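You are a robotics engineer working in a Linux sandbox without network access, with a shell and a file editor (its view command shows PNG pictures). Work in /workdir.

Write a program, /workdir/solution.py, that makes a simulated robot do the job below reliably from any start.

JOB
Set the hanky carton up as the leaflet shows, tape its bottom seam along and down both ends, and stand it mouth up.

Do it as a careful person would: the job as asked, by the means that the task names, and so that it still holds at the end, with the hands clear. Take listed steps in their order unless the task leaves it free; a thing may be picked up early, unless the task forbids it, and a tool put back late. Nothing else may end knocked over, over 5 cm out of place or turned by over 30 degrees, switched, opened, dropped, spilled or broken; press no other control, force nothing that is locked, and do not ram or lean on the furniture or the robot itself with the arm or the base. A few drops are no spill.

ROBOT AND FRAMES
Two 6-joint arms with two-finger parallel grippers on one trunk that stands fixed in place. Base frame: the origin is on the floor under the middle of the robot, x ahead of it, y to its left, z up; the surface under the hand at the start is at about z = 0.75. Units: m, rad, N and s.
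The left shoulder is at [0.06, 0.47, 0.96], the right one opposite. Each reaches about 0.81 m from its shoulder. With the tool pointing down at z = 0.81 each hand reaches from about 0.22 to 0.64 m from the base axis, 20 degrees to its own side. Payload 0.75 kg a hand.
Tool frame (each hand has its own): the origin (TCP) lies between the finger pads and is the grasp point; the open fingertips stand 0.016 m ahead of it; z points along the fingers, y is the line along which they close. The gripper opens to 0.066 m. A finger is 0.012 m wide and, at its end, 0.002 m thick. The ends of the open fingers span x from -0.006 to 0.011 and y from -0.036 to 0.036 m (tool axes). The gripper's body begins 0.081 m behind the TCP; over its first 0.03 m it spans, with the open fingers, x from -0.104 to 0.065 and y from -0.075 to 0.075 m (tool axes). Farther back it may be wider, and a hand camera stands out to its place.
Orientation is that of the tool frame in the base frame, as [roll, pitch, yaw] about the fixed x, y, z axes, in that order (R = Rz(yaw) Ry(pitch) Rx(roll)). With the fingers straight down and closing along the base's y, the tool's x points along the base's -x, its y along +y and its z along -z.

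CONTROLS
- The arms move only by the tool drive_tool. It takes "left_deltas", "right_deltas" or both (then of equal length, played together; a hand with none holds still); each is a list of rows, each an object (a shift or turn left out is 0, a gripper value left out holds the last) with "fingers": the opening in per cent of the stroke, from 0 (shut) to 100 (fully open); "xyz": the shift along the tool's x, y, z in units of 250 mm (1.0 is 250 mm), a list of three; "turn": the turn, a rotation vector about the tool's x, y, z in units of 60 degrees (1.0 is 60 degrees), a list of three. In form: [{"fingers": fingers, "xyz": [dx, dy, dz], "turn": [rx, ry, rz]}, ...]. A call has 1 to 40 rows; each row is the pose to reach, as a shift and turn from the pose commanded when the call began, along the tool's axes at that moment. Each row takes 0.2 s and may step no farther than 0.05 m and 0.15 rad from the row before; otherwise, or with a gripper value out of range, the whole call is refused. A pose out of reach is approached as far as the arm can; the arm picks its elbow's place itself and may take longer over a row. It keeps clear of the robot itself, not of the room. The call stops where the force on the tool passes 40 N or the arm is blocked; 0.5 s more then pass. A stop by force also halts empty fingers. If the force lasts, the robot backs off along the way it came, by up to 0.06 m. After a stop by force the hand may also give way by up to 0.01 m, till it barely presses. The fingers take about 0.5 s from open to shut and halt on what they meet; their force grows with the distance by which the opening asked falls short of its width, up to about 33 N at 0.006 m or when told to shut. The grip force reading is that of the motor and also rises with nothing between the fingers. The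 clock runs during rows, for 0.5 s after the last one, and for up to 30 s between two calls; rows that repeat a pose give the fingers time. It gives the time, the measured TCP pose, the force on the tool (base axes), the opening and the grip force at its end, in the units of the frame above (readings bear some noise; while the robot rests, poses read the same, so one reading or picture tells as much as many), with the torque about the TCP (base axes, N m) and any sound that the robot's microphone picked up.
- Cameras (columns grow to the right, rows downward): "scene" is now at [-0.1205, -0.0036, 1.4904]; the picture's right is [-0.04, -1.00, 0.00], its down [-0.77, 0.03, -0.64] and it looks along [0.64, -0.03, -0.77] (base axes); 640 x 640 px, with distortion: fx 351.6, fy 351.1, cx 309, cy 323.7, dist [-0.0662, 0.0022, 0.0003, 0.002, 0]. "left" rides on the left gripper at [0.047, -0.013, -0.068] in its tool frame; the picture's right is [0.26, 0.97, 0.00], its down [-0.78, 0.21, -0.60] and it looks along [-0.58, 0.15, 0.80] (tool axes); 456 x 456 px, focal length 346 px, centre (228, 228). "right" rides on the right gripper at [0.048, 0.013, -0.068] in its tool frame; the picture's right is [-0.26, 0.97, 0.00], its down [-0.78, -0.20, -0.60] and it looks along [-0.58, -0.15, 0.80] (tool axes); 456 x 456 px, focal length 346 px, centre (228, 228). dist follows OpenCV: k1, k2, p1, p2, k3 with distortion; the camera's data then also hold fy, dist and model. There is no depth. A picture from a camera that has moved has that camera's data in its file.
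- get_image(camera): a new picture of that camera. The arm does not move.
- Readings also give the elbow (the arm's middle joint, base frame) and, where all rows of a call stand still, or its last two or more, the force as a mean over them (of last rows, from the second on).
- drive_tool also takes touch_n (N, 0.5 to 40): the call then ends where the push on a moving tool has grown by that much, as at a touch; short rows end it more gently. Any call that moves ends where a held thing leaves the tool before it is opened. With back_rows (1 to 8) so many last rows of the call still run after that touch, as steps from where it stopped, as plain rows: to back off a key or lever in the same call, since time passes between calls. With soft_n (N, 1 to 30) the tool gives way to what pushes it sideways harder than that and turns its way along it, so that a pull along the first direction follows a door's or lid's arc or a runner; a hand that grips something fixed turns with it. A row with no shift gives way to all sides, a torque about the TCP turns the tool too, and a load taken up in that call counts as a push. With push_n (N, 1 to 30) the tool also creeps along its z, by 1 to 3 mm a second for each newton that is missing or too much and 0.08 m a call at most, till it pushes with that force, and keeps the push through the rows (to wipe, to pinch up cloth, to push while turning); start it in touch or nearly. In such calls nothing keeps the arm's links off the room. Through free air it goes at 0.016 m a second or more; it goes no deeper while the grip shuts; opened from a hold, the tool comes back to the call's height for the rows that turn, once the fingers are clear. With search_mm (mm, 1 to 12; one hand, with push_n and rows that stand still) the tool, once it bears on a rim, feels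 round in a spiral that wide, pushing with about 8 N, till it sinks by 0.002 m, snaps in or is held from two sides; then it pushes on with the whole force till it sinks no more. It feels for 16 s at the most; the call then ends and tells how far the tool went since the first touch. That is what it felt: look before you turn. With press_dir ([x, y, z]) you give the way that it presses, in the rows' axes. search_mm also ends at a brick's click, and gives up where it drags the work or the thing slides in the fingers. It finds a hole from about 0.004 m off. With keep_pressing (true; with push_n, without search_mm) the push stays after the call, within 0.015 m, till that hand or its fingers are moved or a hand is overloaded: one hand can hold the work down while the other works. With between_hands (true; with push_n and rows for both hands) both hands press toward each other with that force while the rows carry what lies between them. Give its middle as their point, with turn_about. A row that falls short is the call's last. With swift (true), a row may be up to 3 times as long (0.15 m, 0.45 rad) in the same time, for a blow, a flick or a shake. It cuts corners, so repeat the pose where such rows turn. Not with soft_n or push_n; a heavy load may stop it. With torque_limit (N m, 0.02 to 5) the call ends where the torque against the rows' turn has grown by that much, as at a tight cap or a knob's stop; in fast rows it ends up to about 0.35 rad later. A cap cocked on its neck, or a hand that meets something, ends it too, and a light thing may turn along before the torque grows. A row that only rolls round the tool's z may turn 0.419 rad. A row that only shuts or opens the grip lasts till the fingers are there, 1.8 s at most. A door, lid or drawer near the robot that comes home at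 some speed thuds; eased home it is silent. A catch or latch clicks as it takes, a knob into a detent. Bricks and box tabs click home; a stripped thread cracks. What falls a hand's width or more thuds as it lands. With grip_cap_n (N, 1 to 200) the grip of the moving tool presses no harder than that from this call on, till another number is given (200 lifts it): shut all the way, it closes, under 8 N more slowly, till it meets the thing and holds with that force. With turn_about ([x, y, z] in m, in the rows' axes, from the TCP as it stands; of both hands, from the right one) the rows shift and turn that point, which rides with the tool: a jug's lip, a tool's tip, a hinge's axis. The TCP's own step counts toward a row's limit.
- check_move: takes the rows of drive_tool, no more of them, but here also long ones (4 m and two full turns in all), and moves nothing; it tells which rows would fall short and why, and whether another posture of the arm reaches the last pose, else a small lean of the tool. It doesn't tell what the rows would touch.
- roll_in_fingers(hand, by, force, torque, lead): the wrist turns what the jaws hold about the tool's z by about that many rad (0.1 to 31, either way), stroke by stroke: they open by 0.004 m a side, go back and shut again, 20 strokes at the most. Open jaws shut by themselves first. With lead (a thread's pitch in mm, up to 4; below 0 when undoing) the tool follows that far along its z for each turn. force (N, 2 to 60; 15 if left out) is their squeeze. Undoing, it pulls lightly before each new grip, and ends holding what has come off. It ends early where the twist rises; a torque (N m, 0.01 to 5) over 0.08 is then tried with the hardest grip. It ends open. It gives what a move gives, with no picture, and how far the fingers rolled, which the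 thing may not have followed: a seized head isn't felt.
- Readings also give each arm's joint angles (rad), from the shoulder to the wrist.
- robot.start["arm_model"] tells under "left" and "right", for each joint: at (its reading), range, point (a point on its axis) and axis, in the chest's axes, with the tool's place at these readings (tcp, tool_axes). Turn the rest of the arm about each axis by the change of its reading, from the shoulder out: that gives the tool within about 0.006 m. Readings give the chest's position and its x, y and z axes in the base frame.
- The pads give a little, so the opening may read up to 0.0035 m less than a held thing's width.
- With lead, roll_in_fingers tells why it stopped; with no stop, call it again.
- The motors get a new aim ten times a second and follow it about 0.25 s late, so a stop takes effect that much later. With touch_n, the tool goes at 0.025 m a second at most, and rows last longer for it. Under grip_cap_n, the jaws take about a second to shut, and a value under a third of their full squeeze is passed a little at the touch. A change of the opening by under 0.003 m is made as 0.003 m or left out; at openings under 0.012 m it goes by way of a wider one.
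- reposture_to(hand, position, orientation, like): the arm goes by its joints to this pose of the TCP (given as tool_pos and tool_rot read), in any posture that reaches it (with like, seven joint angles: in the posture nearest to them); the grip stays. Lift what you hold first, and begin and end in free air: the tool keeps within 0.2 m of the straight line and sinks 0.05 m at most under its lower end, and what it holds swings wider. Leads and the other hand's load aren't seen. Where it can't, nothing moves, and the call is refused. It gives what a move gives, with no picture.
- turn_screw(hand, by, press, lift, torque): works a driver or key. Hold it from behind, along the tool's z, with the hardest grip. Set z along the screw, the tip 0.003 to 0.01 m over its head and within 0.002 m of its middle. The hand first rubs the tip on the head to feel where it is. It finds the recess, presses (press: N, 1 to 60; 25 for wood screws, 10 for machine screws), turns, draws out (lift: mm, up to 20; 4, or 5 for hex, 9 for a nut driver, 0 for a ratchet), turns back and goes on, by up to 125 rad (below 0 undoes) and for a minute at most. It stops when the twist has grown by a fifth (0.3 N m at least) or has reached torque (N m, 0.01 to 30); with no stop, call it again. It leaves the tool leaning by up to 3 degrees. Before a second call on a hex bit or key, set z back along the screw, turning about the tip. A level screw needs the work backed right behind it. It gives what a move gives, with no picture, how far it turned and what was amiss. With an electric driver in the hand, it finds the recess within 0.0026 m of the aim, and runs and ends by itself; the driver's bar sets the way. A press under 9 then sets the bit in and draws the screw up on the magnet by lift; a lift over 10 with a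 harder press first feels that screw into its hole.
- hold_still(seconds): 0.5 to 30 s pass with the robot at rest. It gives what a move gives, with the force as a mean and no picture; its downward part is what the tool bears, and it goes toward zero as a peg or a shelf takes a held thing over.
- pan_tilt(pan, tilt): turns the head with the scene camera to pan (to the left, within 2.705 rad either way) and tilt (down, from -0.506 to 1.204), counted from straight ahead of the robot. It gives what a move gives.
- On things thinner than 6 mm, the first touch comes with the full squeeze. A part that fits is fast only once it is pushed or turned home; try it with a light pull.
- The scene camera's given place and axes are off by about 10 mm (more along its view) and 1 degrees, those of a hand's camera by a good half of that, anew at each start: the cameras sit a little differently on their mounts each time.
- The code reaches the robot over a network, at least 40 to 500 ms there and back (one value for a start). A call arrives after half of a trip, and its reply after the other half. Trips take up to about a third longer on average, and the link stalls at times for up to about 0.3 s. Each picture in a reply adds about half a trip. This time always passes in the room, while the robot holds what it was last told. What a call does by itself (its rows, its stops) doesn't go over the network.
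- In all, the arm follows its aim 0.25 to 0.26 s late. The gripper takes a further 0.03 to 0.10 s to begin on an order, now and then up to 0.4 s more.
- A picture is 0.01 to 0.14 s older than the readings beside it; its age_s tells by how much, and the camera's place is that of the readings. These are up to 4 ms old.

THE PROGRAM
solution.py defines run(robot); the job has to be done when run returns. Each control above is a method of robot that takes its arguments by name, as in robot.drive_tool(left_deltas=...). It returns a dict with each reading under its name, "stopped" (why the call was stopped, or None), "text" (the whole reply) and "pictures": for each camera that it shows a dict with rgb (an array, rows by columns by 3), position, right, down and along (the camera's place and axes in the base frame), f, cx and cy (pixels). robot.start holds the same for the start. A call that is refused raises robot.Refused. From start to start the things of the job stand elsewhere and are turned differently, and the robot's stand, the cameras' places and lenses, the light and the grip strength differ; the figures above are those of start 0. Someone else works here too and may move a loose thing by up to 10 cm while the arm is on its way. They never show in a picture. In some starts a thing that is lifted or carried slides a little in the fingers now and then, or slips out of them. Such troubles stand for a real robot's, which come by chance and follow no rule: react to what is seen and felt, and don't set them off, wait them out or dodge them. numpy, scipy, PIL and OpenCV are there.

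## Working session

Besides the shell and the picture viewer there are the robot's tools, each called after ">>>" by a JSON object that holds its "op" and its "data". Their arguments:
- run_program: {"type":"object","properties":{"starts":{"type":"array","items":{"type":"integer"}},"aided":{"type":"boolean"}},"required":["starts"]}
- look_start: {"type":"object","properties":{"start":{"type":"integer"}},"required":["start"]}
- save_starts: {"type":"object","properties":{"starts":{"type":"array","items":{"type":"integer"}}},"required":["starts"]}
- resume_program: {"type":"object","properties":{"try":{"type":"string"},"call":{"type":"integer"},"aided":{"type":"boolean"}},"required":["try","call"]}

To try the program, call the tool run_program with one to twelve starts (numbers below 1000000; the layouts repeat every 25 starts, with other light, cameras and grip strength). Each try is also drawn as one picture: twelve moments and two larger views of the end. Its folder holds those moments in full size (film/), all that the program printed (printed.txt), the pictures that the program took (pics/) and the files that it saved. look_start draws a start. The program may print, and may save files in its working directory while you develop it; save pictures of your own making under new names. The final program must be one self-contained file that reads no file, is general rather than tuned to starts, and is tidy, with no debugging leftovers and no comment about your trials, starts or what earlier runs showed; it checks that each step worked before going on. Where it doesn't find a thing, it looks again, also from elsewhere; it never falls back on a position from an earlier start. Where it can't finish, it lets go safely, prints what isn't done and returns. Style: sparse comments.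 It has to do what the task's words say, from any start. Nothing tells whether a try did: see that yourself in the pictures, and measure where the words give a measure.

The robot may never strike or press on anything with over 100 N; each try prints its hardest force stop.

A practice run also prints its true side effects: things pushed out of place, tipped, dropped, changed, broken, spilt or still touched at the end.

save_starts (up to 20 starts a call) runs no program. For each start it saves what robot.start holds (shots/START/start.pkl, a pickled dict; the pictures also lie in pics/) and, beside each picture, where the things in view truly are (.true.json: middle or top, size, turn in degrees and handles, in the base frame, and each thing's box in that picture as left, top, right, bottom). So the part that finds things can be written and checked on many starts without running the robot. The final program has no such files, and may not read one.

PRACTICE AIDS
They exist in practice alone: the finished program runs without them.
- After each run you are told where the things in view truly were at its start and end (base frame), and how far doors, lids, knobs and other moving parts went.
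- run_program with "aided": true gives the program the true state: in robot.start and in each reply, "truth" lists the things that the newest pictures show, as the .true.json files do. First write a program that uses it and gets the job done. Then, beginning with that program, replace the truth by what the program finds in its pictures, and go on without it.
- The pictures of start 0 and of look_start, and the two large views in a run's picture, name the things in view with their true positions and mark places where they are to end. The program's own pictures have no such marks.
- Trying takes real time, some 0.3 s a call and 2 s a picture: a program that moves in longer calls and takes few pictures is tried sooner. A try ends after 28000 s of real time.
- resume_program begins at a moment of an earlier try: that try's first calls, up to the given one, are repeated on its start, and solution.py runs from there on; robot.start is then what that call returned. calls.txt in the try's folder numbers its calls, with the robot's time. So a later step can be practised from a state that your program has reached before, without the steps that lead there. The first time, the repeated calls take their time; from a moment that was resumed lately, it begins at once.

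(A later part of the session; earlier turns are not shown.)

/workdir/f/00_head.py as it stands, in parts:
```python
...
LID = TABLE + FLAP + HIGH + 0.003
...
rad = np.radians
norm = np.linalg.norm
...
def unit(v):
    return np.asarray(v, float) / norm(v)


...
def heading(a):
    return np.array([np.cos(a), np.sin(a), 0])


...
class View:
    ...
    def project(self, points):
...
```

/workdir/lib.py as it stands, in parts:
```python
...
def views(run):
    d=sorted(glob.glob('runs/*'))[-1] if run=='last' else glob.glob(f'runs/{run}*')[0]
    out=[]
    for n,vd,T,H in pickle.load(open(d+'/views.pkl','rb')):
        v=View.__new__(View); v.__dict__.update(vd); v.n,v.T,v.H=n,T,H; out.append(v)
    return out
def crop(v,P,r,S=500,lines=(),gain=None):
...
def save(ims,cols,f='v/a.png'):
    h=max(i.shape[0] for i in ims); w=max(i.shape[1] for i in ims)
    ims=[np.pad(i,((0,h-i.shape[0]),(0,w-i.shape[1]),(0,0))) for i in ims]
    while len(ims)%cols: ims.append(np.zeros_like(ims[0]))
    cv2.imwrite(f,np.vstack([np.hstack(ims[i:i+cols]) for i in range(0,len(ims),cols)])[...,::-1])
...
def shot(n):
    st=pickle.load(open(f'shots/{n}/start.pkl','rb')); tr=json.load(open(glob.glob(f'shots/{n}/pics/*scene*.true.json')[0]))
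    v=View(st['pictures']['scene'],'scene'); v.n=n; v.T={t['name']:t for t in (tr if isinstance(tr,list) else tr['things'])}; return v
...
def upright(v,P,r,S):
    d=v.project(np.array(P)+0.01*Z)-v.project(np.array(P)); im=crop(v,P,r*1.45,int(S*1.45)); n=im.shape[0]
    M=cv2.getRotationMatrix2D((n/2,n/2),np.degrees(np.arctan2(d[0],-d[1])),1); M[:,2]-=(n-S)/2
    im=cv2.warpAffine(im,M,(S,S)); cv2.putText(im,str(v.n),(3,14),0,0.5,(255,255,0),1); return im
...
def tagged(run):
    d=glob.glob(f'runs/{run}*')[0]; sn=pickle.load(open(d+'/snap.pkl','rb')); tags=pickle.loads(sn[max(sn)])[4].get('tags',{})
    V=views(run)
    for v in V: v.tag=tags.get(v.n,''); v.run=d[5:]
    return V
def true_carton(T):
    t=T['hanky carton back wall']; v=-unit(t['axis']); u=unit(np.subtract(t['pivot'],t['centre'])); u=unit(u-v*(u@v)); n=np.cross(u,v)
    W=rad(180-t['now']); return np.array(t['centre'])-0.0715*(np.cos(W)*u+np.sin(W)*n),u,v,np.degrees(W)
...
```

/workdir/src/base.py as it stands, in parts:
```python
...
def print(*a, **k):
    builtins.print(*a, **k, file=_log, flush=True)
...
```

>>> {"op": "run_program", "data": {"starts": [2,5,22,10,13], "aided": true}}

```text
start 2: the program ran to its end; ended at 449 s after 257 calls; force stops 0; side effects: none; picture: runs/069_start2/film.png
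truly, at the start (base frame, m): hanky carton back top flap middle [0.359, -0.109, 0.76], turned to 0.0 degrees (shut 90.0, open 0.0); hanky carton back bottom flap middle [0.323, 0.068, 0.76], turned to 0.0 degrees (shut 90.0, open 0.0); hanky carton back wall middle [0.341, -0.02, 0.76], turned to 178.0 degrees (shut 90.0, open 0.0); hanky carton right wall middle [0.306, -0.027, 0.754], turned to 2.0 degrees (shut 90.0, open 0.0); hanky carton front bottom flap middle [0.46, 0.096, 0.751], turned to 0.0 degrees (shut 90.0, open 0.0); hanky carton left bottom flap middle [0.495, 0.1, 0.757], turned to 0.0 degrees (shut 90.0, open 0.0); hanky carton front top flap middle [0.496, -0.081, 0.751], turned to 0.0 degrees (shut 90.0, open 0.0); hanky carton left top flap middle [0.53, -0.071, 0.757], turned to 0.0 degrees (shut 90.0, open 0.0); hanky carton left wall middle [0.513, 0.014, 0.757], turned to 2.0 degrees (shut 90.0, open 0.0); marker pen middle [0.555, 0.275, 0.759], turned 7.0 degrees; new tape roll middle [0.555, 0.365, 0.774], turned -90.0 degrees; blue tape gun middle [0.463, -0.434, 0.779], turned -1.0 degrees
truly, at the end (base frame, m): hanky carton middle [0.477, 0.011, 0.806], turned -108.0 degrees; hanky carton left top flap middle [0.442, 0.134, 0.893], turned to -0.0 degrees (shut 90.0, open 0.0); blue tape gun middle [0.466, -0.435, 0.779], turned -5.0 degrees; hanky carton right top flap middle [0.376, -0.069, 0.893], turned to 0.0 degrees (shut 90.0, open 0.0); new tape roll middle [0.555, 0.365, 0.774], turned -90.0 degrees; hanky carton back top flap middle [0.341, 0.054, 0.897], turned to 0.4 degrees (shut 90.0, open 0.0); hanky carton left wall middle [0.441, 0.134, 0.806], turned to 89.2 degrees (shut 90.0, open 0.0); marker pen middle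 [0.555, 0.275, 0.759], turned 7.0 degrees; hanky carton front top flap middle [0.477, 0.011, 0.897], turned to 0.7 degrees (shut 90.0, open 0.0); hanky carton right wall middle [0.376, -0.069, 0.806], turned to 89.2 degrees (shut 90.0, open 0.0)
truly, parts that move: hanky carton back top flap turns from 90 (shut) to 0 (open) degrees: 0 at the start, -6.2 to 1.8 on the way, 0.4 at the end; hanky carton back bottom flap turns from 90 (shut) to 0 (open) degrees: 0 at the start, -4.4 to 90.6 on the way, 90.3 at the end; hanky carton back wall turns from 90 (shut) to 0 (open) degrees: 178 at the start, 45 to 178 on the way, 90.8 at the end; hanky carton right wall turns from 90 (shut) to 0 (open) degrees: 2 at the start, 2 to 94.8 on the way, 89.2 at the end; hanky carton front bottom flap turns from 90 (shut) to 0 (open) degrees: 0 at the start, -5.1 to 90.5 on the way, 90.3 at the end; hanky carton left bottom flap turns from 90 (shut) to 0 (open) degrees: 0 at the start, 0 to 158.7 on the way, 90 at the end; hanky carton front top flap turns from 90 (shut) to 0 (open) degrees: 0 at the start, 0 to 8.2 on the way, 0.7 at the end; hanky carton left top flap turns from 90 (shut) to 0 (open) degrees: 0 at the start, -0.1 to 0 on the way, -0 at the end

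start 5: the program ran to its end; ended at 433 s after 275 calls; force stops 0; side effects: none; picture: runs/069_start5/film.png
truly, at the start (base frame, m): hanky carton middle [0.523, -0.037, 0.751], turned -97.0 degrees; hanky carton left bottom flap middle [0.44, 0.008, 0.757], turned to 0.0 degrees (shut 90.0, open 0.0); hanky carton front bottom flap middle [0.433, -0.027, 0.751], turned to 0.0 degrees (shut 90.0, open 0.0); hanky carton left wall middle [0.527, -0.003, 0.757], turned to 2.0 degrees (shut 90.0, open 0.0); hanky carton back bottom flap middle [0.417, -0.166, 0.76], turned to 0.0 degrees (shut 90.0, open 0.0); hanky carton left top flap middle [0.613, -0.013, 0.757], turned to 0.0 degrees (shut 90.0, open 0.0); hanky carton back wall middle [0.506, -0.176, 0.76], turned to 178.0 degrees (shut 90.0, open 0.0); hanky carton front top flap middle [0.613, -0.048, 0.751], turned to 0.0 degrees (shut 90.0, open 0.0); marker pen middle [0.655, 0.325, 0.759], turned 7.0 degrees; hanky carton back top flap middle [0.596, -0.187, 0.76], turned to 0.0 degrees (shut 90.0, open 0.0); new tape roll middle [0.655, 0.415, 0.774], turned -90.0 degrees; blue tape gun middle [0.517, -0.42, 0.779], turned 6.0 degrees
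truly, at the end (base frame, m): hanky carton middle [0.502, 0.01, 0.806], turned -107.0 degrees; hanky carton left top flap middle [0.465, 0.132, 0.893], turned to 0.0 degrees (shut 90.0, open 0.0); blue tape gun middle [0.514, -0.41, 0.779], turned 12.0 degrees; hanky carton right top flap middle [0.402, -0.071, 0.893], turned to 0.9 degrees (shut 90.0, open 0.0); hanky carton back top flap middle [0.365, 0.051, 0.897], turned to -0.0 degrees (shut 90.0, open 0.0); hanky carton left wall middle [0.465, 0.132, 0.806], turned to 89.3 degrees (shut 90.0, open 0.0); hanky carton front top flap middle [0.502, 0.01, 0.897], turned to 0.9 degrees (shut 90.0, open 0.0); new tape roll middle [0.655, 0.415, 0.774], turned -90.0 degrees; hanky carton right wall middle [0.402, -0.071, 0.806], turned to 89.3 degrees (shut 90.0, open 0.0); marker pen middle [0.655, 0.325, 0.759], turned 7.0 degrees; hanky carton back wall middle [0.365, 0.051, 0.806], turned to 90.7 degrees (shut 90.0, open 0.0)
truly, parts that move: hanky carton left bottom flap turns from 90 (shut) to 0 (open) degrees: 0 at the start, 0 to 157.7 on the way, 90.2 at the end; hanky carton front bottom flap turns from 90 (shut) to 0 (open) degrees: 0 at the start, -1 to 90.5 on the way, 90.3 at the end; hanky carton left wall turns from 90 (shut) to 0 (open) degrees: 2 at the start, 2 to 135 on the way, 89.3 at the end; hanky carton back bottom flap turns from 90 (shut) to 0 (open) degrees: 0 at the start, -3.8 to 90.5 on the way, 90.3 at the end; hanky carton left top flap turns from 90 (shut) to 0 (open) degrees: 0 at the start, 0 to 0 on the way, 0 at the end; hanky carton back wall turns from 90 (shut) to 0 (open) degrees: 178 at the start, 45 to 178 on the way, 90.7 at the end; hanky carton front top flap turns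 from 90 (shut) to 0 (open) degrees: 0 at the start, 0 to 6.9 on the way, 0.9 at the end; hanky carton back top flap turns from 90 (shut) to 0 (open) degrees: 0 at the start, -1.7 to 2.7 on the way, -0 at the end

start 22: the program ran to its end; ended at 463 s after 284 calls; force stops 0; side effects: none; picture: runs/069_start22/film.png
truly, at the start (base frame, m): hanky carton middle [0.453, 0.069, 0.751], turned -140.0 degrees; hanky carton left bottom flap middle [0.423, 0.158, 0.757], turned to 0.0 degrees (shut 90.0, open 0.0); hanky carton front bottom flap middle [0.394, 0.138, 0.751], turned to 0.0 degrees (shut 90.0, open 0.0); hanky carton back wall middle [0.346, -0.021, 0.76], turned to 178.0 degrees (shut 90.0, open 0.0); hanky carton back bottom flap middle [0.287, 0.047, 0.76], turned to 0.0 degrees (shut 90.0, open 0.0); hanky carton left wall middle [0.479, 0.092, 0.757], turned to 2.0 degrees (shut 90.0, open 0.0); hanky carton back top flap middle [0.405, -0.09, 0.76], turned to 0.0 degrees (shut 90.0, open 0.0); marker pen middle [0.555, 0.375, 0.759], turned 7.0 degrees; hanky carton left top flap middle [0.536, 0.026, 0.757], turned to 0.0 degrees (shut 90.0, open 0.0); hanky carton front top flap middle [0.511, 0.001, 0.751], turned to 0.0 degrees (shut 90.0, open 0.0); new tape roll middle [0.555, 0.465, 0.774], turned -90.0 degrees; blue tape gun middle [0.452, -0.344, 0.779], turned 17.0 degrees
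truly, at the end (base frame, m): hanky carton middle [0.489, 0.008, 0.806], turned -108.0 degrees; hanky carton left top flap middle [0.453, 0.131, 0.893], turned to 0.0 degrees (shut 90.0, open 0.0); blue tape gun middle [0.449, -0.34, 0.779], turned 26.0 degrees; hanky carton right top flap middle [0.387, -0.072, 0.893], turned to 0.9 degrees (shut 90.0, open 0.0); marker pen middle [0.555, 0.375, 0.759], turned 7.0 degrees; new tape roll middle [0.555, 0.465, 0.774], turned -90.0 degrees; hanky carton back top flap middle [0.352, 0.05, 0.897], turned to 0.5 degrees (shut 90.0, open 0.0); hanky carton left wall middle [0.453, 0.131, 0.806], turned to 88.7 degrees (shut 90.0, open 0.0); hanky carton front top flap middle [0.488, 0.009, 0.897], turned to 0.9 degrees (shut 90.0, open 0.0); hanky carton right wall middle [0.387, -0.072, 0.806], turned to 88.7 degrees (shut 90.0, open 0.0)
truly, parts that move: hanky carton left bottom flap turns from 90 (shut) to 0 (open) degrees: 0 at the start, 0 to 158 on the way, 89.9 at the end; hanky carton front bottom flap turns from 90 (shut) to 0 (open) degrees: 0 at the start, -1 to 90.5 on the way, 90.2 at the end; hanky carton back wall turns from 90 (shut) to 0 (open) degrees: 178 at the start, 45 to 178 on the way, 91.3 at the end; hanky carton back bottom flap turns from 90 (shut) to 0 (open) degrees: 0 at the start, -3.6 to 90.4 on the way, 90.2 at the end; hanky carton left wall turns from 90 (shut) to 0 (open) degrees: 2 at the start, 2 to 135 on the way, 88.7 at the end; hanky carton back top flap turns from 90 (shut) to 0 (open) degrees: 0 at the start, -4.2 to 3.3 on the way, 0.5 at the end; hanky carton left top flap turns from 90 (shut) to 0 (open) degrees: 0 at the start, 0 to 0 on the way, 0 at the end; hanky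 carton front top flap turns from 90 (shut) to 0 (open) degrees: 0 at the start, 0 to 9.9 on the way, 0.9 at the end

start 10: the program ran to its end; ended at 354 s after 235 calls; force stops 0; side effects: none; picture: runs/069_start10/film.png
truly, at the start (base frame, m): hanky carton middle [0.376, -0.07, 0.751], turned -81.0 degrees; hanky carton left wall middle [0.37, -0.036, 0.757], turned to 2.0 degrees (shut 90.0, open 0.0); hanky carton left bottom flap middle [0.284, -0.049, 0.757], turned to 0.0 degrees (shut 90.0, open 0.0); hanky carton left top flap middle [0.456, -0.022, 0.757], turned to 0.0 degrees (shut 90.0, open 0.0); hanky carton front bottom flap middle [0.287, -0.085, 0.751], turned to 0.0 degrees (shut 90.0, open 0.0); hanky carton front top flap middle [0.465, -0.056, 0.751], turned to 0.0 degrees (shut 90.0, open 0.0); hanky carton back bottom flap middle [0.309, -0.223, 0.76], turned to 0.0 degrees (shut 90.0, open 0.0); hanky carton back wall middle [0.398, -0.208, 0.76], turned to 178.0 degrees (shut 90.0, open 0.0); hanky carton back top flap middle [0.487, -0.194, 0.76], turned to 0.0 degrees (shut 90.0, open 0.0); marker pen middle [0.555, 0.275, 0.759], turned 7.0 degrees; carton leaflet middle [0.714, -0.073, 0.883], turned -81.0 degrees; new tape roll middle [0.555, 0.365, 0.774], turned -90.0 degrees; blue tape gun middle [0.413, -0.455, 0.779], turned -8.0 degrees
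truly, at the end (base frame, m): hanky carton middle [0.489, 0.013, 0.806], turned -107.0 degrees; hanky carton left top flap middle [0.451, 0.134, 0.893], turned to -0.0 degrees (shut 90.0, open 0.0); blue tape gun middle [0.413, -0.45, 0.779], turned -8.0 degrees; hanky carton right top flap middle [0.389, -0.069, 0.893], turned to -0.0 degrees (shut 90.0, open 0.0); new tape roll middle [0.555, 0.365, 0.774], turned -90.0 degrees; hanky carton back top flap middle [0.352, 0.052, 0.897], turned to 0.9 degrees (shut 90.0, open 0.0); hanky carton left wall middle [0.451, 0.134, 0.806], turned to 88.5 degrees (shut 90.0, open 0.0); marker pen middle [0.555, 0.275, 0.759], turned 7.0 degrees; hanky carton front top flap middle [0.489, 0.013, 0.897], turned to 0.7 degrees (shut 90.0, open 0.0); hanky carton right wall middle [0.389, -0.069, 0.806], turned to 88.5 degrees (shut 90.0, open 0.0)
truly, parts that move: hanky carton left wall turns from 90 (shut) to 0 (open) degrees: 2 at the start, 2 to 135.1 on the way, 88.5 at the end; hanky carton left bottom flap turns from 90 (shut) to 0 (open) degrees: 0 at the start, 0 to 159.2 on the way, 90 at the end; hanky carton left top flap turns from 90 (shut) to 0 (open) degrees: 0 at the start, 0 to 0 on the way, -0 at the end; hanky carton front bottom flap turns from 90 (shut) to 0 (open) degrees: 0 at the start, -6.4 to 90.5 on the way, 90.3 at the end; hanky carton front top flap turns from 90 (shut) to 0 (open) degrees: 0 at the start, 0 to 8.2 on the way, 0.7 at the end; hanky carton back bottom flap turns from 90 (shut) to 0 (open) degrees: 0 at the start, -3.4 to 90.4 on the way, 90.3 at the end; hanky carton back wall turns from 90 (shut) to 0 (open) degrees: 178 at the start, 45 to 178 on the way, 91.5 at the end;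 hanky carton back top flap turns from 90 (shut) to 0 (open) degrees: 0 at the start, -6.5 to 1.8 on the way, 0.9 at the end

start 13: the program ran to its end; ended at 356 s after 231 calls; force stops 0; side effects: none; picture: runs/069_start13/film.png
truly, at the start (base frame, m): hanky carton middle [0.427, -0.086, 0.751], turned -65.0 degrees; hanky carton back bottom flap middle [0.405, -0.252, 0.76], turned to 0.0 degrees (shut 90.0, open 0.0); hanky carton back wall middle [0.487, -0.213, 0.76], turned to 178.0 degrees (shut 90.0, open 0.0); hanky carton front bottom flap middle [0.345, -0.125, 0.751], turned to 0.0 degrees (shut 90.0, open 0.0); hanky carton back top flap middle [0.568, -0.175, 0.76], turned to 0.0 degrees (shut 90.0, open 0.0); hanky carton left bottom flap middle [0.334, -0.092, 0.757], turned to 0.0 degrees (shut 90.0, open 0.0); blue tape gun middle [0.52, -0.514, 0.779], turned -12.0 degrees; hanky carton left wall middle [0.412, -0.055, 0.757], turned to 2.0 degrees (shut 90.0, open 0.0); hanky carton left top flap middle [0.491, -0.018, 0.757], turned to 0.0 degrees (shut 90.0, open 0.0); hanky carton front top flap middle [0.509, -0.048, 0.751], turned to 0.0 degrees (shut 90.0, open 0.0)
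truly, at the end (base frame, m): hanky carton middle [0.486, 0.01, 0.806], turned -107.0 degrees; hanky carton left top flap middle [0.449, 0.132, 0.893], turned to 0.0 degrees (shut 90.0, open 0.0); hanky carton right top flap middle [0.386, -0.072, 0.893], turned to -0.0 degrees (shut 90.0, open 0.0); hanky carton back top flap middle [0.349, 0.049, 0.897], turned to 0.6 degrees (shut 90.0, open 0.0); hanky carton front top flap middle [0.486, 0.01, 0.897], turned to 0.9 degrees (shut 90.0, open 0.0); hanky carton left wall middle [0.449, 0.132, 0.806], turned to 89.0 degrees (shut 90.0, open 0.0); hanky carton right wall middle [0.386, -0.072, 0.806], turned to 89.0 degrees (shut 90.0, open 0.0); hanky carton back wall middle [0.349, 0.05, 0.806], turned to 91.0 degrees (shut 90.0, open 0.0); new tape roll middle [0.605, 0.315, 0.774], turned -90.0 degrees; hanky carton left bottom flap middle [0.439, 0.097, 0.755], turned to 90.0 degrees (shut 90.0, open 0.0); marker pen middle [0.605, 0.225, 0.759], turned 7.0 degrees; hanky carton back bottom flap middle [0.383, 0.039, 0.752], turned to 90.3 degrees (shut 90.0, open 0.0); hanky carton front bottom flap middle [0.452, 0.02, 0.752], turned to 90.3 degrees (shut 90.0, open 0.0); blue tape gun middle [0.521, -0.517, 0.779], turned -16.0 degrees
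truly, parts that move: hanky carton back bottom flap turns from 90 (shut) to 0 (open) degrees: 0 at the start, -4.3 to 90.4 on the way, 90.3 at the end; hanky carton back wall turns from 90 (shut) to 0 (open) degrees: 178 at the start, 45 to 178 on the way, 91 at the end; hanky carton front bottom flap turns from 90 (shut) to 0 (open) degrees: 0 at the start, -1 to 90.4 on the way, 90.3 at the end; hanky carton back top flap turns from 90 (shut) to 0 (open) degrees: 0 at the start, -3.9 to 1.4 on the way, 0.6 at the end; hanky carton left bottom flap turns from 90 (shut) to 0 (open) degrees: 0 at the start, 0 to 157.9 on the way, 90 at the end; hanky carton left wall turns from 90 (shut) to 0 (open) degrees: 2 at the start, 2 to 135 on the way, 89 at the end; hanky carton left top flap turns from 90 (shut) to 0 (open) degrees: 0 at the start, 0 to 0 on the way, 0 at the end; hanky carton front top flap turns from 90 (shut) to 0 (open) degrees: 0 at the start, 0 to 6.6 on the way, 0.9 at the end
```

```bash
cd /workdir; grep -hE '!!|ENDED|held' runs/069*/log.txt | grep -v 'heard: rip[, rip]*$' | cut -c1-140 | head -40; grep -v box /tmp/ev1.txt | cut -c1-100 | head -60; cat > t1.py <<'EOF'
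from lib import *
ims=[]
for r in ('069_start2/','069_start5','069_start22','069_start10','069_start13'):
    V=tagged(r.rstrip('/')) if not r.endswith('/') else tagged('069_start2'+'[!2]'*0) 
    t=[v for v in V if v.tag=='tail'][-2:]; b=[v for v in V if v.tag=='box'][-3]; e=V[-1]
    c=true_carton(b.T)[0]
    ims+=[cv2.resize(t[0].rgb,(300,300)),cv2.resize(t[1].rgb,(300,300)),crop(b,c,90,300),crop(e,true_carton(e.T)[0],90,300)]
    print(V[0].run)
save(ims,4)
EOF
sed -i "s/glob.glob(f'runs\/{run}\*')\[0\]/sorted(glob.glob(f'runs\/{run}*'))[0]/g" lib.py; python3 t1.py
```

```text
   held: shift [-9 -1 -6] rot [-0.3  2.7  0.6]
  !! 194 drive_tool heard: snap
   held: shift [1 1 -1] rot [ 0.1 -0.4  0.2]
  !! 199 drive_tool heard: snap
  !! 231 drive_tool right hand out of reach, approached as far as the arm can: row 17 (row 17: the arm can't take that pose from this postur
ENDED Trouble('a pose is out of reach')
   held: shift [10 -5 -0] rot [0.  0.6 0.6]
  !! 216 drive_tool heard: snap
   held: shift [-5 1 -2] rot [-0.7  4.6  0.9]
  !! 229 drive_tool heard: snap
   held: shift [1 1 2] rot [-1.  -0.4  0.4]
  !! 221 drive_tool heard: snap
065_start22 30 flat q0.47 c1.00 d[-3.  1.] yaw0.8 W0  13s
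065_start22 45 flat q0.47 c1.00 d[-3.  2.] yaw0.2 W0  13s
065_start22 47 flat q0.38 c0.75 d[-2.  1.] yaw0.3 W0  14s
065_start22 67 flat q0.34 c1.00 d[-3.  1.] yaw-0.1 W0  13s
065_start22 69 flat q0.33 c0.97 d[-3.  1.] yaw-0.2 W0  14s
065_start22 96 tube q0.37 c1.00 d[-3.  2.] yaw0.1 W-1  3s
065_start22 98 tube q0.38 c0.87 d[-2.  2.] yaw0.0 W-1  4s
065_start5 30 flat q0.34 c1.00 d[ 7. -2.] yaw-0.5 W0  9s
065_start5 45 flat q0.35 c1.00 d[ 7. -2.] yaw-0.5 W0  10s
065_start5 47 flat q0.34 c0.90 d[ 7. -2.] yaw-0.8 W0  11s
065_start5 64 flat q0.37 c1.00 d[ 3. -1.] yaw-0.3 W0  12s
065_start5 66 flat q0.37 c0.88 d[ 2. -2.] yaw-1.2 W0  11s
065_start5 84 flat q0.34 c1.00 d[ 5. -1.] yaw-0.7 W0  13s
065_start5 86 flat q0.34 c1.00 d[ 4. -1.] yaw-0.7 W0  11s
065_start5 113 tube q0.37 c1.00 d[ 4. -2.] yaw-0.3 W-0  3s
065_start5 115 tube q0.36 c0.85 d[ 4. -3.] yaw-0.2 W0  3s
065_start7 30 flat q0.31 c1.00 d[ 4. -7.] yaw-0.5 W0  10s
065_start7 45 flat q0.32 c1.00 d[ 4. -8.] yaw-0.6 W0  11s
065_start7 47 flat q0.28 c0.84 d[ 3. -7.] yaw-0.0 W0  10s
065_start7 68 flat q0.41 c1.00 d[ 3. -5.] yaw-1.0 W0  11s
065_start7 70 flat q0.38 c0.82 d[ 3. -4.] yaw-1.2 W0  9s
065_start7 98 tube q0.34 c1.00 d[ 1. -6.] yaw-0.4 W-1  3s
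065_start7 100 tube q0.36 c0.86 d[ 2. -5.] yaw-0.1 W-1  4s
065_start22 30 flat q0.47 c1.00 d[-3.  1.] yaw0.8 W0  10s
065_start22 45 flat q0.47 c1.00 d[-3.  2.] yaw0.2 W0  10s
065_start22 47 flat q0.38 c0.75 d[-2.  1.] yaw0.3 W0  10s
065_start22 67 flat q0.34 c1.00 d[-3.  1.] yaw-0.1 W0  9s
065_start22 69 flat q0.33 c0.97 d[-3.  1.] yaw-0.2 W0  9s
065_start22 96 tube q0.37 c1.00 d[-3.  2.] yaw0.1 W-1  3s
065_start22 98 tube q0.38 c0.87 d[-2.  2.] yaw0.0 W-1  3s
059_start17 30 flat q0.31 c1.00 d[-0.  3.] yaw1.0 W0  12s
059_start17 31 flat q0.31 c1.00 d[-1.  3.] yaw0.9 W0  11s
059_start17 33 flat q0.31 c0.93 d[-0.  4.] yaw0.8 W0  11s
059_start17 52 flat q0.44 c1.00 d[-1.  5.] yaw-0.1 W0  9s
059_start17 54 flat q0.50 c0.49 d[2. 8.] yaw0.0 W0  10s
059_start17 77 flat q0.44 c1.00 d[-1.  8.] yaw1.1 W0  10s
059_start17 79 flat q0.46 c0.87 d[-1.  8.] yaw1.1 W0  10s
059_start17 110 tube q0.35 c1.00 d[-5. 10.] yaw1.4 W-1  4s
059_start17 112 tube q0.37 c0.87 d[-5. 10.] yaw1.7 W-2  3s
066_start5 190 end q0.17 c1.00 d[-73. 133.] yaw2.1 W37  3s
069_start2
069_start5
069_start22
069_start10
069_start13
```

View /workdir/v/a.png

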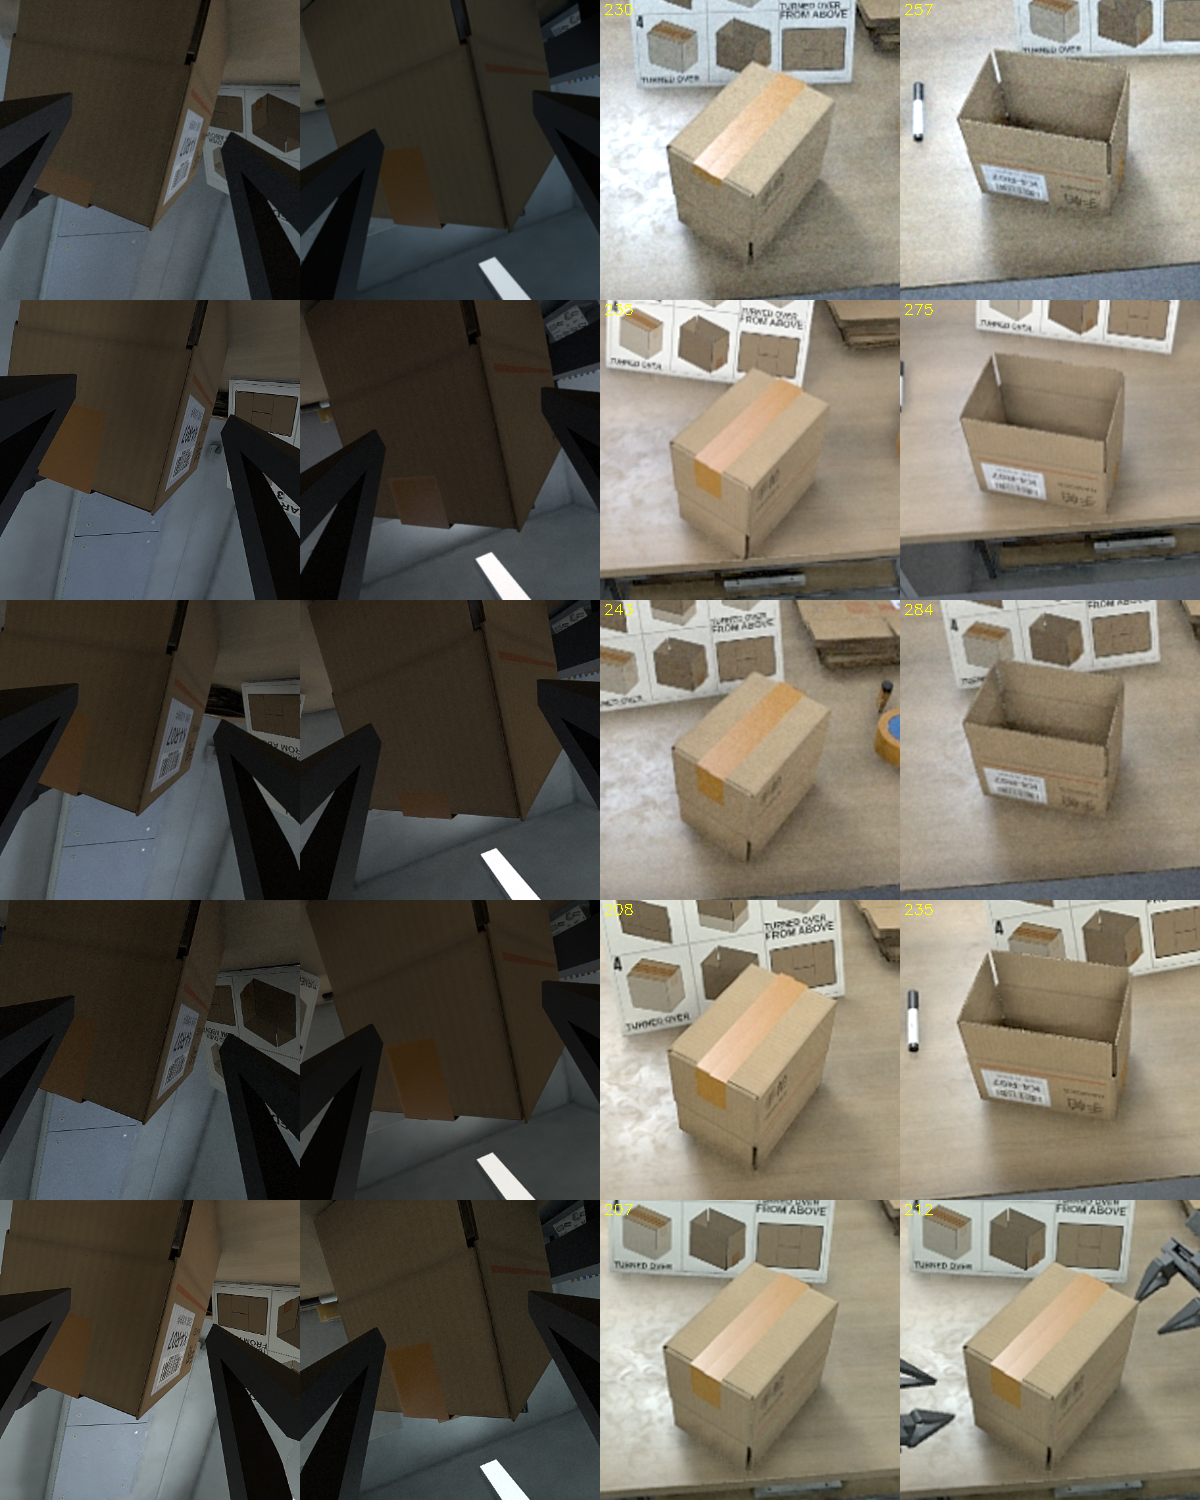

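```bash
cd /workdir; for r in 069_start2 069_start22 069_start10; do echo == $r; awk '/^-- tape/{on=1} /^-- lay_gun/{if(on)exit} on' runs/$r/log.txt | grep -v '^  !!.*rip$' | sed 's/ l\[[^F]*F[^]]*\]//; s/ [0-9]*s / /' | cut -c1-125 | head -40; done
```

```text
== 069_start2
-- tape
182 m r[630 -293 995] e[0 1 2] F[-3 0 -2] p0.0 w21.8 T0.13  W=89 [348 -146 875] -41/90
183 m r[616 -282 989] e[2 -1 -4] F[9 -1 -6] p2.0 w21.8 T0.47  W=89 [348 -146 875] -41/90
184 m r[615 -282 990] e[1 -1 -3] F[8 -2 -6] p4.0 w21.8 T0.75 rip W=89 [348 -146 875] -41/90
185 m r[613 -282 1015] e[0 -2 -1] F[4 -3 -7] p4.0 w21.8 T0.54 rip W=89 [348 -146 875] -41/90
186 m r[607 -270 1047] e[-1 6 3] F[2 -2 -4] p4.0 w21.8 T0.12 rip W=89 [348 -146 875] -41/90
187 m r[594 -261 1069] e[-3 4 -1] F[6 -0 -6] p2.0 w21.8 T0.13  W=89 [348 -146 875] -41/90
188 m r[573 -245 1099] e[-2 1 2] F[6 -0 -4] p1.0 w21.8 T0.09  W=89 [348 -146 875] -41/90
189 m r[550 -224 1115] e[1 -2 4] F[5 2 -4] p0.0 w21.8 T0.08  W=89 [348 -146 875] -41/90
190 m r[541 -216 1112] e[2 -3 -4] F[4 0 2] p4.5 w21.9 T0.46  W=89 [348 -146 875] -41/90
191 m r[511 -190 1121] e[1 -2 -5] F[5 -0 3] p5.2 w21.8 T0.40 rip W=89 [348 -146 875] -41/90
192 m r[484 -165 1127] e[1 -2 -5] F[4 2 1] p5.2 w21.8 T0.27 rip,rip W=89 [348 -146 875] -41/90
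193 m W=89 [348 -146 875] -41/90
194 m W=89 [348 -146 875] -41/90
195 m r[455 -139 1131] e[-0 -1 -5] F[3 2 0] p4.5 w21.8 T0.19  W=89 [348 -146 875] -41/90
196 m r[429 -116 1133] e[1 -2 -6] F[3 2 3] p5.2 w21.8 T0.19 rip W=89 [348 -146 875] -41/90
197 m r[400 -91 1135] e[-1 -1 -6] F[2 0 -2] p5.2 w21.8 T0.13 rip W=89 [348 -146 875] -41/90
198 m r[375 -65 1136] e[1 -0 -6] F[-1 -3 0] p5.2 w21.8 T0.15 rip,rip W=89 [348 -146 875] -41/90
199 m r[347 -40 1135] e[1 -0 -7] F[-0 -3 0] p5.2 w21.8 T0.06 rip W=89 [348 -145 875] -41/90
200 m r[320 -16 1134] e[2 -1 -7] F[-0 -4 -1] p5.2 w21.8 T0.06 rip W=89 [348 -145 875] -41/90
201 m r[288 11 1124] e[-4 2 -14] F[-0 -3 -5] p5.2 w21.8 T0.25 rip W=89 [348 -145 875] -41/90
202 m r[271 27 1130] e[0 -0 0] F[-0 -4 -5] p1.5 w21.8 T0.27  W=89 [349 -147 875] -41/90
203 m r[222 70 1089] e[-1 0 -1] F[1 -6 -5] p1.5 w21.8 T0.35  W=89 [349 -147 875] -41/90
-- hold_side
204 sw w0 W=89 [349 -147 875] -41/90
205 m W=89 [349 -147 875] -41/90
206 m W=89 [349 -147 875] -41/90
207 m r[204 87 1081] e[0 -0 1] F[0 -5 -5] p1.0 w21.8 T0.36  W=89 [349 -147 875] -41/90
208 m r[194 98 1066] e[1 0 5] F[1 -5 -4] p0.0 w21.8 T0.38  W=89 [349 -147 875] -41/90
209 m r[190 100 1044] e[1 -0 2] F[-0 -1 -4] p0.0 w21.8 T0.39  W=89 [349 -147 875] -41/90
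210 m r[201 95 1038] e[8 -2 -4] F[-2 8 -5] p5.0 w21.8 T0.58 rip W=89 [349 -147 875] -41/90
211 m r[202 93 1023] e[9 -4 2] F[-2 2 -2] p5.5 w21.8 T0.55  W=89 [349 -147 875] -41/90
212 m r[201 92 1001] e[8 -5 1] F[-3 1 -2] p6.2 w21.8 T0.56  W=89 [349 -147 875] -41/90
213 m r[215 80 1021] e[7 -4 -2] F[-2 8 -5] p5.0 w21.8 T0.54  W=89 [349 -147 875] -41/90
214 m r[229 67 1039] e[7 -4 0] F[-1 8 -6] p4.5 w21.8 T0.49  W=89 [349 -147 875] -41/90
215 m r[240 54 1051] e[5 -5 1] F[-1 7 -5] p4.0 w21.8 T0.37  W=89 [349 -147 875] -41/90
  !! 216 drive_tool heard: snap
216 m r[252 44 1061] e[3 -3 2] F[-2 7 -4] p4.0 w21.8 T0.42 snap W=89 [350 -146 875] -41/90
217 m r[226 67 1068] e[0 -1 5] F[0 -4 -5] p0.0 w21.8 T0.27  W=89 [350 -146 875] -41/90
218 m r[211 80 1126] e[-0 -1 4] F[0 -5 -4] p0.0 w21.8 T0.26  W=89 [350 -146 875] -41/90
== 069_start22
-- tape
196 m r[622 -290 990] e[-1 1 2] F[-4 0 -5] p0.0 w21.8 T0.20  W=88 [355 -146 875] -42/90
197 m r[609 -279 983] e[1 -2 -6] F[9 -2 -5] p2.0 w21.8 T0.39  W=88 [355 -146 875] -42/90
198 m r[609 -280 984] e[1 -3 -4] F[3 -2 -7] p4.0 w21.8 T0.53  W=88 [355 -146 875] -42/90
199 m r[607 -277 1010] e[1 -2 -1] F[5 -2 -7] p4.7 w21.8 T0.62  W=88 [355 -146 875] -42/90
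200 m r[596 -253 1040] e[-6 19 2] F[0 1 -6] p5.4 w21.8 T0.15 rip W=89 [355 -146 875] -42/90
201 m r[586 -261 1062] e[-6 1 -0] F[7 2 -4] p2.0 w21.8 T0.12  W=89 [355 -146 875] -42/90
202 m r[568 -241 1090] e[-2 1 2] F[5 1 -3] p1.0 w21.8 T0.11  W=89 [355 -146 875] -42/90
203 m r[546 -222 1103] e[1 -3 2] F[6 0 -3] p0.0 w21.8 T0.10  W=89 [355 -146 875] -42/90
204 m r[538 -216 1103] e[1 -5 -2] F[4 1 4] p4.5 w21.8 T0.51 rip W=89 [355 -146 875] -42/90
205 m r[509 -188 1112] e[-0 -3 -1] F[4 1 3] p4.5 w21.8 T0.43 rip W=89 [354 -146 875] -42/90
206 m r[482 -164 1117] e[-0 -3 -1] F[4 1 3] p4.5 w21.8 T0.31 rip,rip W=89 [354 -146 875] -42/90
207 m W=89 [355 -146 875] -42/90
208 m W=89 [355 -146 875] -42/90
209 m r[455 -140 1121] e[-1 -3 -1] F[3 1 2] p4.5 w21.8 T0.46 rip W=89 [355 -146 875] -42/90
210 m r[431 -115 1124] e[1 -2 -1] F[3 2 2] p4.5 w21.8 T0.30 rip W=89 [355 -146 875] -42/90
211 m r[404 -92 1126] e[-0 -3 -0] F[1 1 2] p4.5 w21.8 T0.28 rip W=89 [355 -146 875] -42/90
212 m r[380 -64 1127] e[2 1 -0] F[0 -2 3] p4.5 w21.8 T0.12 rip W=89 [355 -146 875] -42/90
213 m r[353 -41 1126] e[1 -1 0] F[-0 -2 1] p4.5 w21.8 T0.12 rip,rip W=89 [355 -146 875] -42/90
214 m r[325 -18 1125] e[-1 -1 -0] F[0 -3 1] p4.5 w21.8 T0.14 rip W=89 [355 -146 875] -42/90
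215 m r[301 6 1122] e[2 -2 -0] F[-0 -2 1] p4.5 w21.8 T0.18 rip W=89 [355 -146 875] -42/90
216 m r[278 26 1116] e[-3 1 1] F[-1 -4 -4] p1.5 w21.8 T0.29  W=89 [355 -146 875] -42/90
217 m r[235 64 1078] e[-3 -0 1] F[-1 -5 -4] p1.5 w21.8 T0.20  W=89 [355 -146 875] -42/90
-- hold_side
218 sw w0 W=89 [355 -146 875] -42/90
219 m W=89 [355 -146 875] -42/90
220 m W=89 [355 -146 875] -42/90
221 m r[220 80 1069] e[-0 -0 2] F[1 -5 -4] p1.0 w21.8 T0.39  W=89 [355 -146 875] -42/90
222 m r[210 91 1053] e[1 0 5] F[1 -5 -4] p0.0 w21.8 T0.39  W=89 [355 -146 875] -42/90
223 m r[207 93 1033] e[1 -0 3] F[-0 0 -3] p0.0 w21.8 T0.35  W=89 [355 -146 875] -42/90
224 m r[206 91 1027] e[-4 1 -3] F[-5 10 -5] p5.0 w22.0 T0.76 rip W=89 [355 -146 875] -42/90
225 m r[207 92 1012] e[-3 1 3] F[-4 4 -2] p5.5 w22.0 T0.77 rip W=89 [355 -146 875] -42/90
226 m r[208 91 990] e[-2 0 2] F[-5 4 -2] p5.5 w22.0 T0.84 rip W=89 [355 -147 875] -42/90
227 m r[223 78 1006] e[-1 0 -4] F[-2 9 -5] p5.0 w22.1 T0.72  W=89 [355 -147 875] -42/90
228 m r[236 65 1023] e[1 -1 -1] F[-3 7 -5] p4.5 w22.1 T0.61  W=89 [355 -147 875] -42/90
  !! 229 drive_tool heard: snap
229 m r[248 55 1035] e[1 -0 0] F[-3 6 -5] p4.0 w22.1 T0.49 snap W=89 [355 -146 875] -42/90
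230 m r[225 77 1044] e[0 1 6] F[1 -5 -5] p0.0 w22.1 T0.30  W=89 [355 -146 875] -42/90
231 m r[210 89 1104] e[-1 -1 6] F[1 -6 -5] p0.0 w21.8 T0.28  W=89 [355 -146 875] -42/90
232 m W=89 [355 -147 875] -42/90
== 069_start10
-- tape
160 m r[634 -275 986] e[-0 2 2] F[-0 0 -2] p0.0 w21.8 T0.14  W=88 [365 -139 875] -40/90
161 m r[620 -265 978] e[2 -2 -7] F[9 -1 -5] p2.0 w21.8 T0.40  W=88 [365 -139 875] -40/90
162 m r[619 -265 979] e[1 -2 -5] F[5 -1 -7] p4.0 w21.8 T0.56 rip W=88 [365 -139 875] -40/90
163 m r[619 -265 1004] e[1 -3 -3] F[4 -3 -8] p4.0 w21.8 T0.53  W=88 [365 -139 875] -40/90
164 m r[611 -249 1036] e[-3 10 2] F[2 -0 -6] p4.7 w21.8 T0.15 rip W=89 [365 -139 875] -40/90
165 m r[600 -245 1057] e[-3 5 -1] F[8 1 -4] p2.0 w21.8 T0.10  W=89 [365 -139 875] -40/90
166 m r[580 -230 1083] e[-1 2 0] F[8 1 -4] p1.0 w21.8 T0.10  W=89 [365 -139 875] -40/90
167 m r[557 -211 1098] e[1 -1 2] F[6 0 -4] p0.0 w21.8 T0.11  W=89 [365 -139 875] -40/90
168 m r[549 -205 1099] e[2 -3 -2] F[6 2 4] p4.5 w21.8 T0.51  W=89 [365 -139 875] -40/90
169 m r[520 -181 1107] e[1 -3 -2] F[4 1 4] p5.2 w21.8 T0.53 rip W=89 [365 -139 875] -40/90
170 m r[493 -156 1112] e[1 -2 -2] F[5 2 4] p5.2 w21.8 T0.41 rip,rip W=89 [365 -139 875] -40/90
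171 m W=88 [365 -139 875] -40/90
172 m W=88 [365 -139 875] -40/90
173 m r[466 -132 1117] e[1 -1 -1] F[4 2 3] p4.5 w21.8 T0.41 rip W=88 [365 -139 875] -40/90
174 m r[440 -110 1120] e[2 -2 -1] F[5 4 3] p4.5 w21.8 T0.26 rip W=88 [365 -139 875] -40/90
175 m r[411 -87 1122] e[-1 -1 -1] F[3 4 4] p4.5 w21.8 T0.25 rip W=88 [365 -139 875] -40/90
176 m r[386 -65 1123] e[1 -3 -1] F[-2 -3 2] p4.5 w21.8 T0.08 rip W=88 [365 -139 875] -40/90
177 m r[360 -41 1122] e[2 -1 -1] F[0 -3 3] p4.5 w21.8 T0.14 rip,rip W=88 [365 -139 875] -40/90
178 m r[332 -17 1121] e[1 -1 -1] F[0 -2 1] p4.5 w21.8 T0.07 rip W=88 [365 -139 875] -40/90
179 m r[306 6 1118] e[2 -1 -1] F[0 -4 2] p4.5 w21.8 T0.25 rip W=88 [365 -139 876] -40/90
180 m r[282 24 1111] e[-4 1 -1] F[-0 -5 -5] p1.5 w21.8 T0.35  W=88 [365 -139 875] -40/90
181 m r[239 61 1074] e[-2 -0 -2] F[0 -6 -5] p1.5 w21.8 T0.40  W=88 [372 -145 875] -39/90
-- hold_side
182 sw w0 W=88 [372 -145 875] -39/90
183 m W=88 [372 -145 875] -39/90
184 m W=88 [372 -145 875] -39/90
185 m r[224 76 1066] e[1 -0 -1] F[0 -5 -5] p1.0 w21.8 T0.37  W=88 [372 -145 875] -39/90
186 m r[213 86 1052] e[1 -1 3] F[1 -4 -4] p0.0 w21.8 T0.35  W=88 [372 -145 875] -39/90
187 m r[209 90 1035] e[-0 1 5] F[-0 1 -3] p0.0 w21.8 T0.37  W=88 [372 -145 875] -39/90
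188 m r[218 84 1026] e[5 -2 -4] F[-3 9 -5] p5.0 w21.8 T0.64 rip W=88 [372 -145 875] -39/90
189 m r[218 82 1011] e[5 -4 2] F[-3 2 -2] p5.5 w21.8 T0.64  W=88 [372 -145 875] -39/90
190 m r[218 82 989] e[6 -3 1] F[-4 3 -2] p6.2 w21.8 T0.67 rip W=88 [372 -145 875] -39/90
191 m r[232 71 1005] e[5 -3 -4] F[-2 8 -6] p5.0 w21.8 T0.51  W=88 [372 -145 875] -39/90
192 m r[245 60 1022] e[5 -3 -1] F[-2 8 -5] p4.5 w21.8 T0.44  W=88 [372 -145 875] -39/90
193 m r[257 48 1035] e[6 -4 1] F[-0 8 -5] p4.0 w21.8 T0.39  W=88 [372 -145 875] -39/90
  !! 194 drive_tool heard: snap
194 m r[267 39 1044] e[3 -3 2] F[-2 7 -4] p4.0 w21.8 T0.40 snap W=88 [373 -145 875] -39/90
195 m r[240 60 1049] e[-1 -1 4] F[-0 -6 -5] p0.0 w21.8 T0.22  W=88 [373 -145 875] -39/90
196 m r[226 73 1108] e[0 -1 3] F[2 -5 -5] p0.0 w21.8 T0.26  W=88 [373 -145 875] -39/90
```

```bash
cd /workdir; cat > t2.py <<'EOF'
from lib import *
v=shot(10); im=v.rgb
t=v.T['carton leaflet']; print(t)
V=tagged('069_start10'); 
best=[]
for w in V[:17]:
    uv=w.project(np.array(t['centre'])); d=norm(w.p-t['centre'])
    if 60<uv.min() and uv.max()<400: best.append((d,w))
best.sort(key=lambda b:b[0]); print([(round(d,2),w.n) for d,w in best])
u=heading(rad(t['yaw'])); 
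save([upright(w,t['centre'],0.19*346/d,700) for d,w in best[:2]],2)
EOF
python3 t2.py
```

```text
{'name': 'carton leaflet', 'centre': [0.714, -0.073, 0.883], 'size': [0.42, 0.193, 0.265], 'yaw': -81.0, 'tilt': 0, 'foot_top_z': [0.75, 1.015], 'box': [114, 159, 295, 312]}
[(np.float64(0.44), 10), (np.float64(0.47), 7), (np.float64(0.5), 19), (np.float64(0.52), 18), (np.float64(0.55), 6), (np.float64(0.57), 15), (np.float64(0.57), 4), (np.float64(0.58), 9), (np.float64(0.64), 24), (np.float64(0.65), 13), (np.float64(0.72), 21), (np.float64(1.03), 27)]
```

View /workdir/v/a.png

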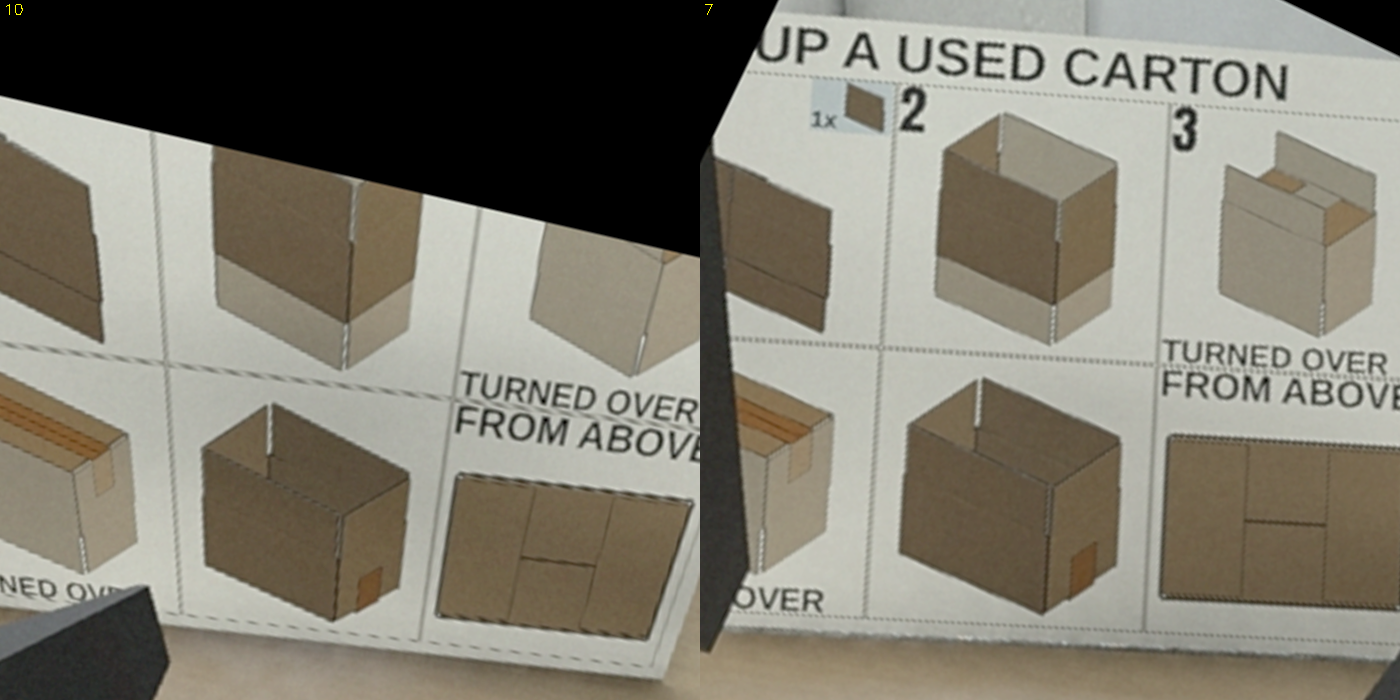

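```bash
cd /workdir; cat > t1.py <<'EOF'
from lib import *
def wall(v,c,u,s,px=0.0008):
    a,b=np.arange(-0.09,0.09,px),np.arange(0.02,-0.12,-px); w=np.cross(Z,u)
    P=np.r_[c[:2],LID]+s*0.108*u+a[None,:,None]*w*s+b[:,None,None]*Z
    im=cv2.remap(v.rgb,v.project(P).astype(np.float32),None,cv2.INTER_LINEAR)
    im=(255*np.clip(im*(200/np.percentile(im,80))/255,0,1)).astype(np.uint8)
    for d in range(0,7): y=int((0.02+d*0.01)/px); cv2.line(im,(0,y),(30 if d%5 else 50,y),(255,255,255),1)
    return im
ims=[]
for r in sys.argv[1:]:
    V=tagged(r); t=[v for v in V if v.tag=='tail'][-2:]; b=[v for v in V if v.tag=='box'][-3]
    c,u,_,_=true_carton(b.T); u=unit(u*[1,1,0])
    ims+=[wall(b,c,u,-1),wall(t[0],c,u,-1),wall(t[1],c,u,1)]
save(ims,6)
EOF
python3 t1.py 069_start2 069_start5 069_start22 069_start10 069_start13
```

```text
(no output)
```

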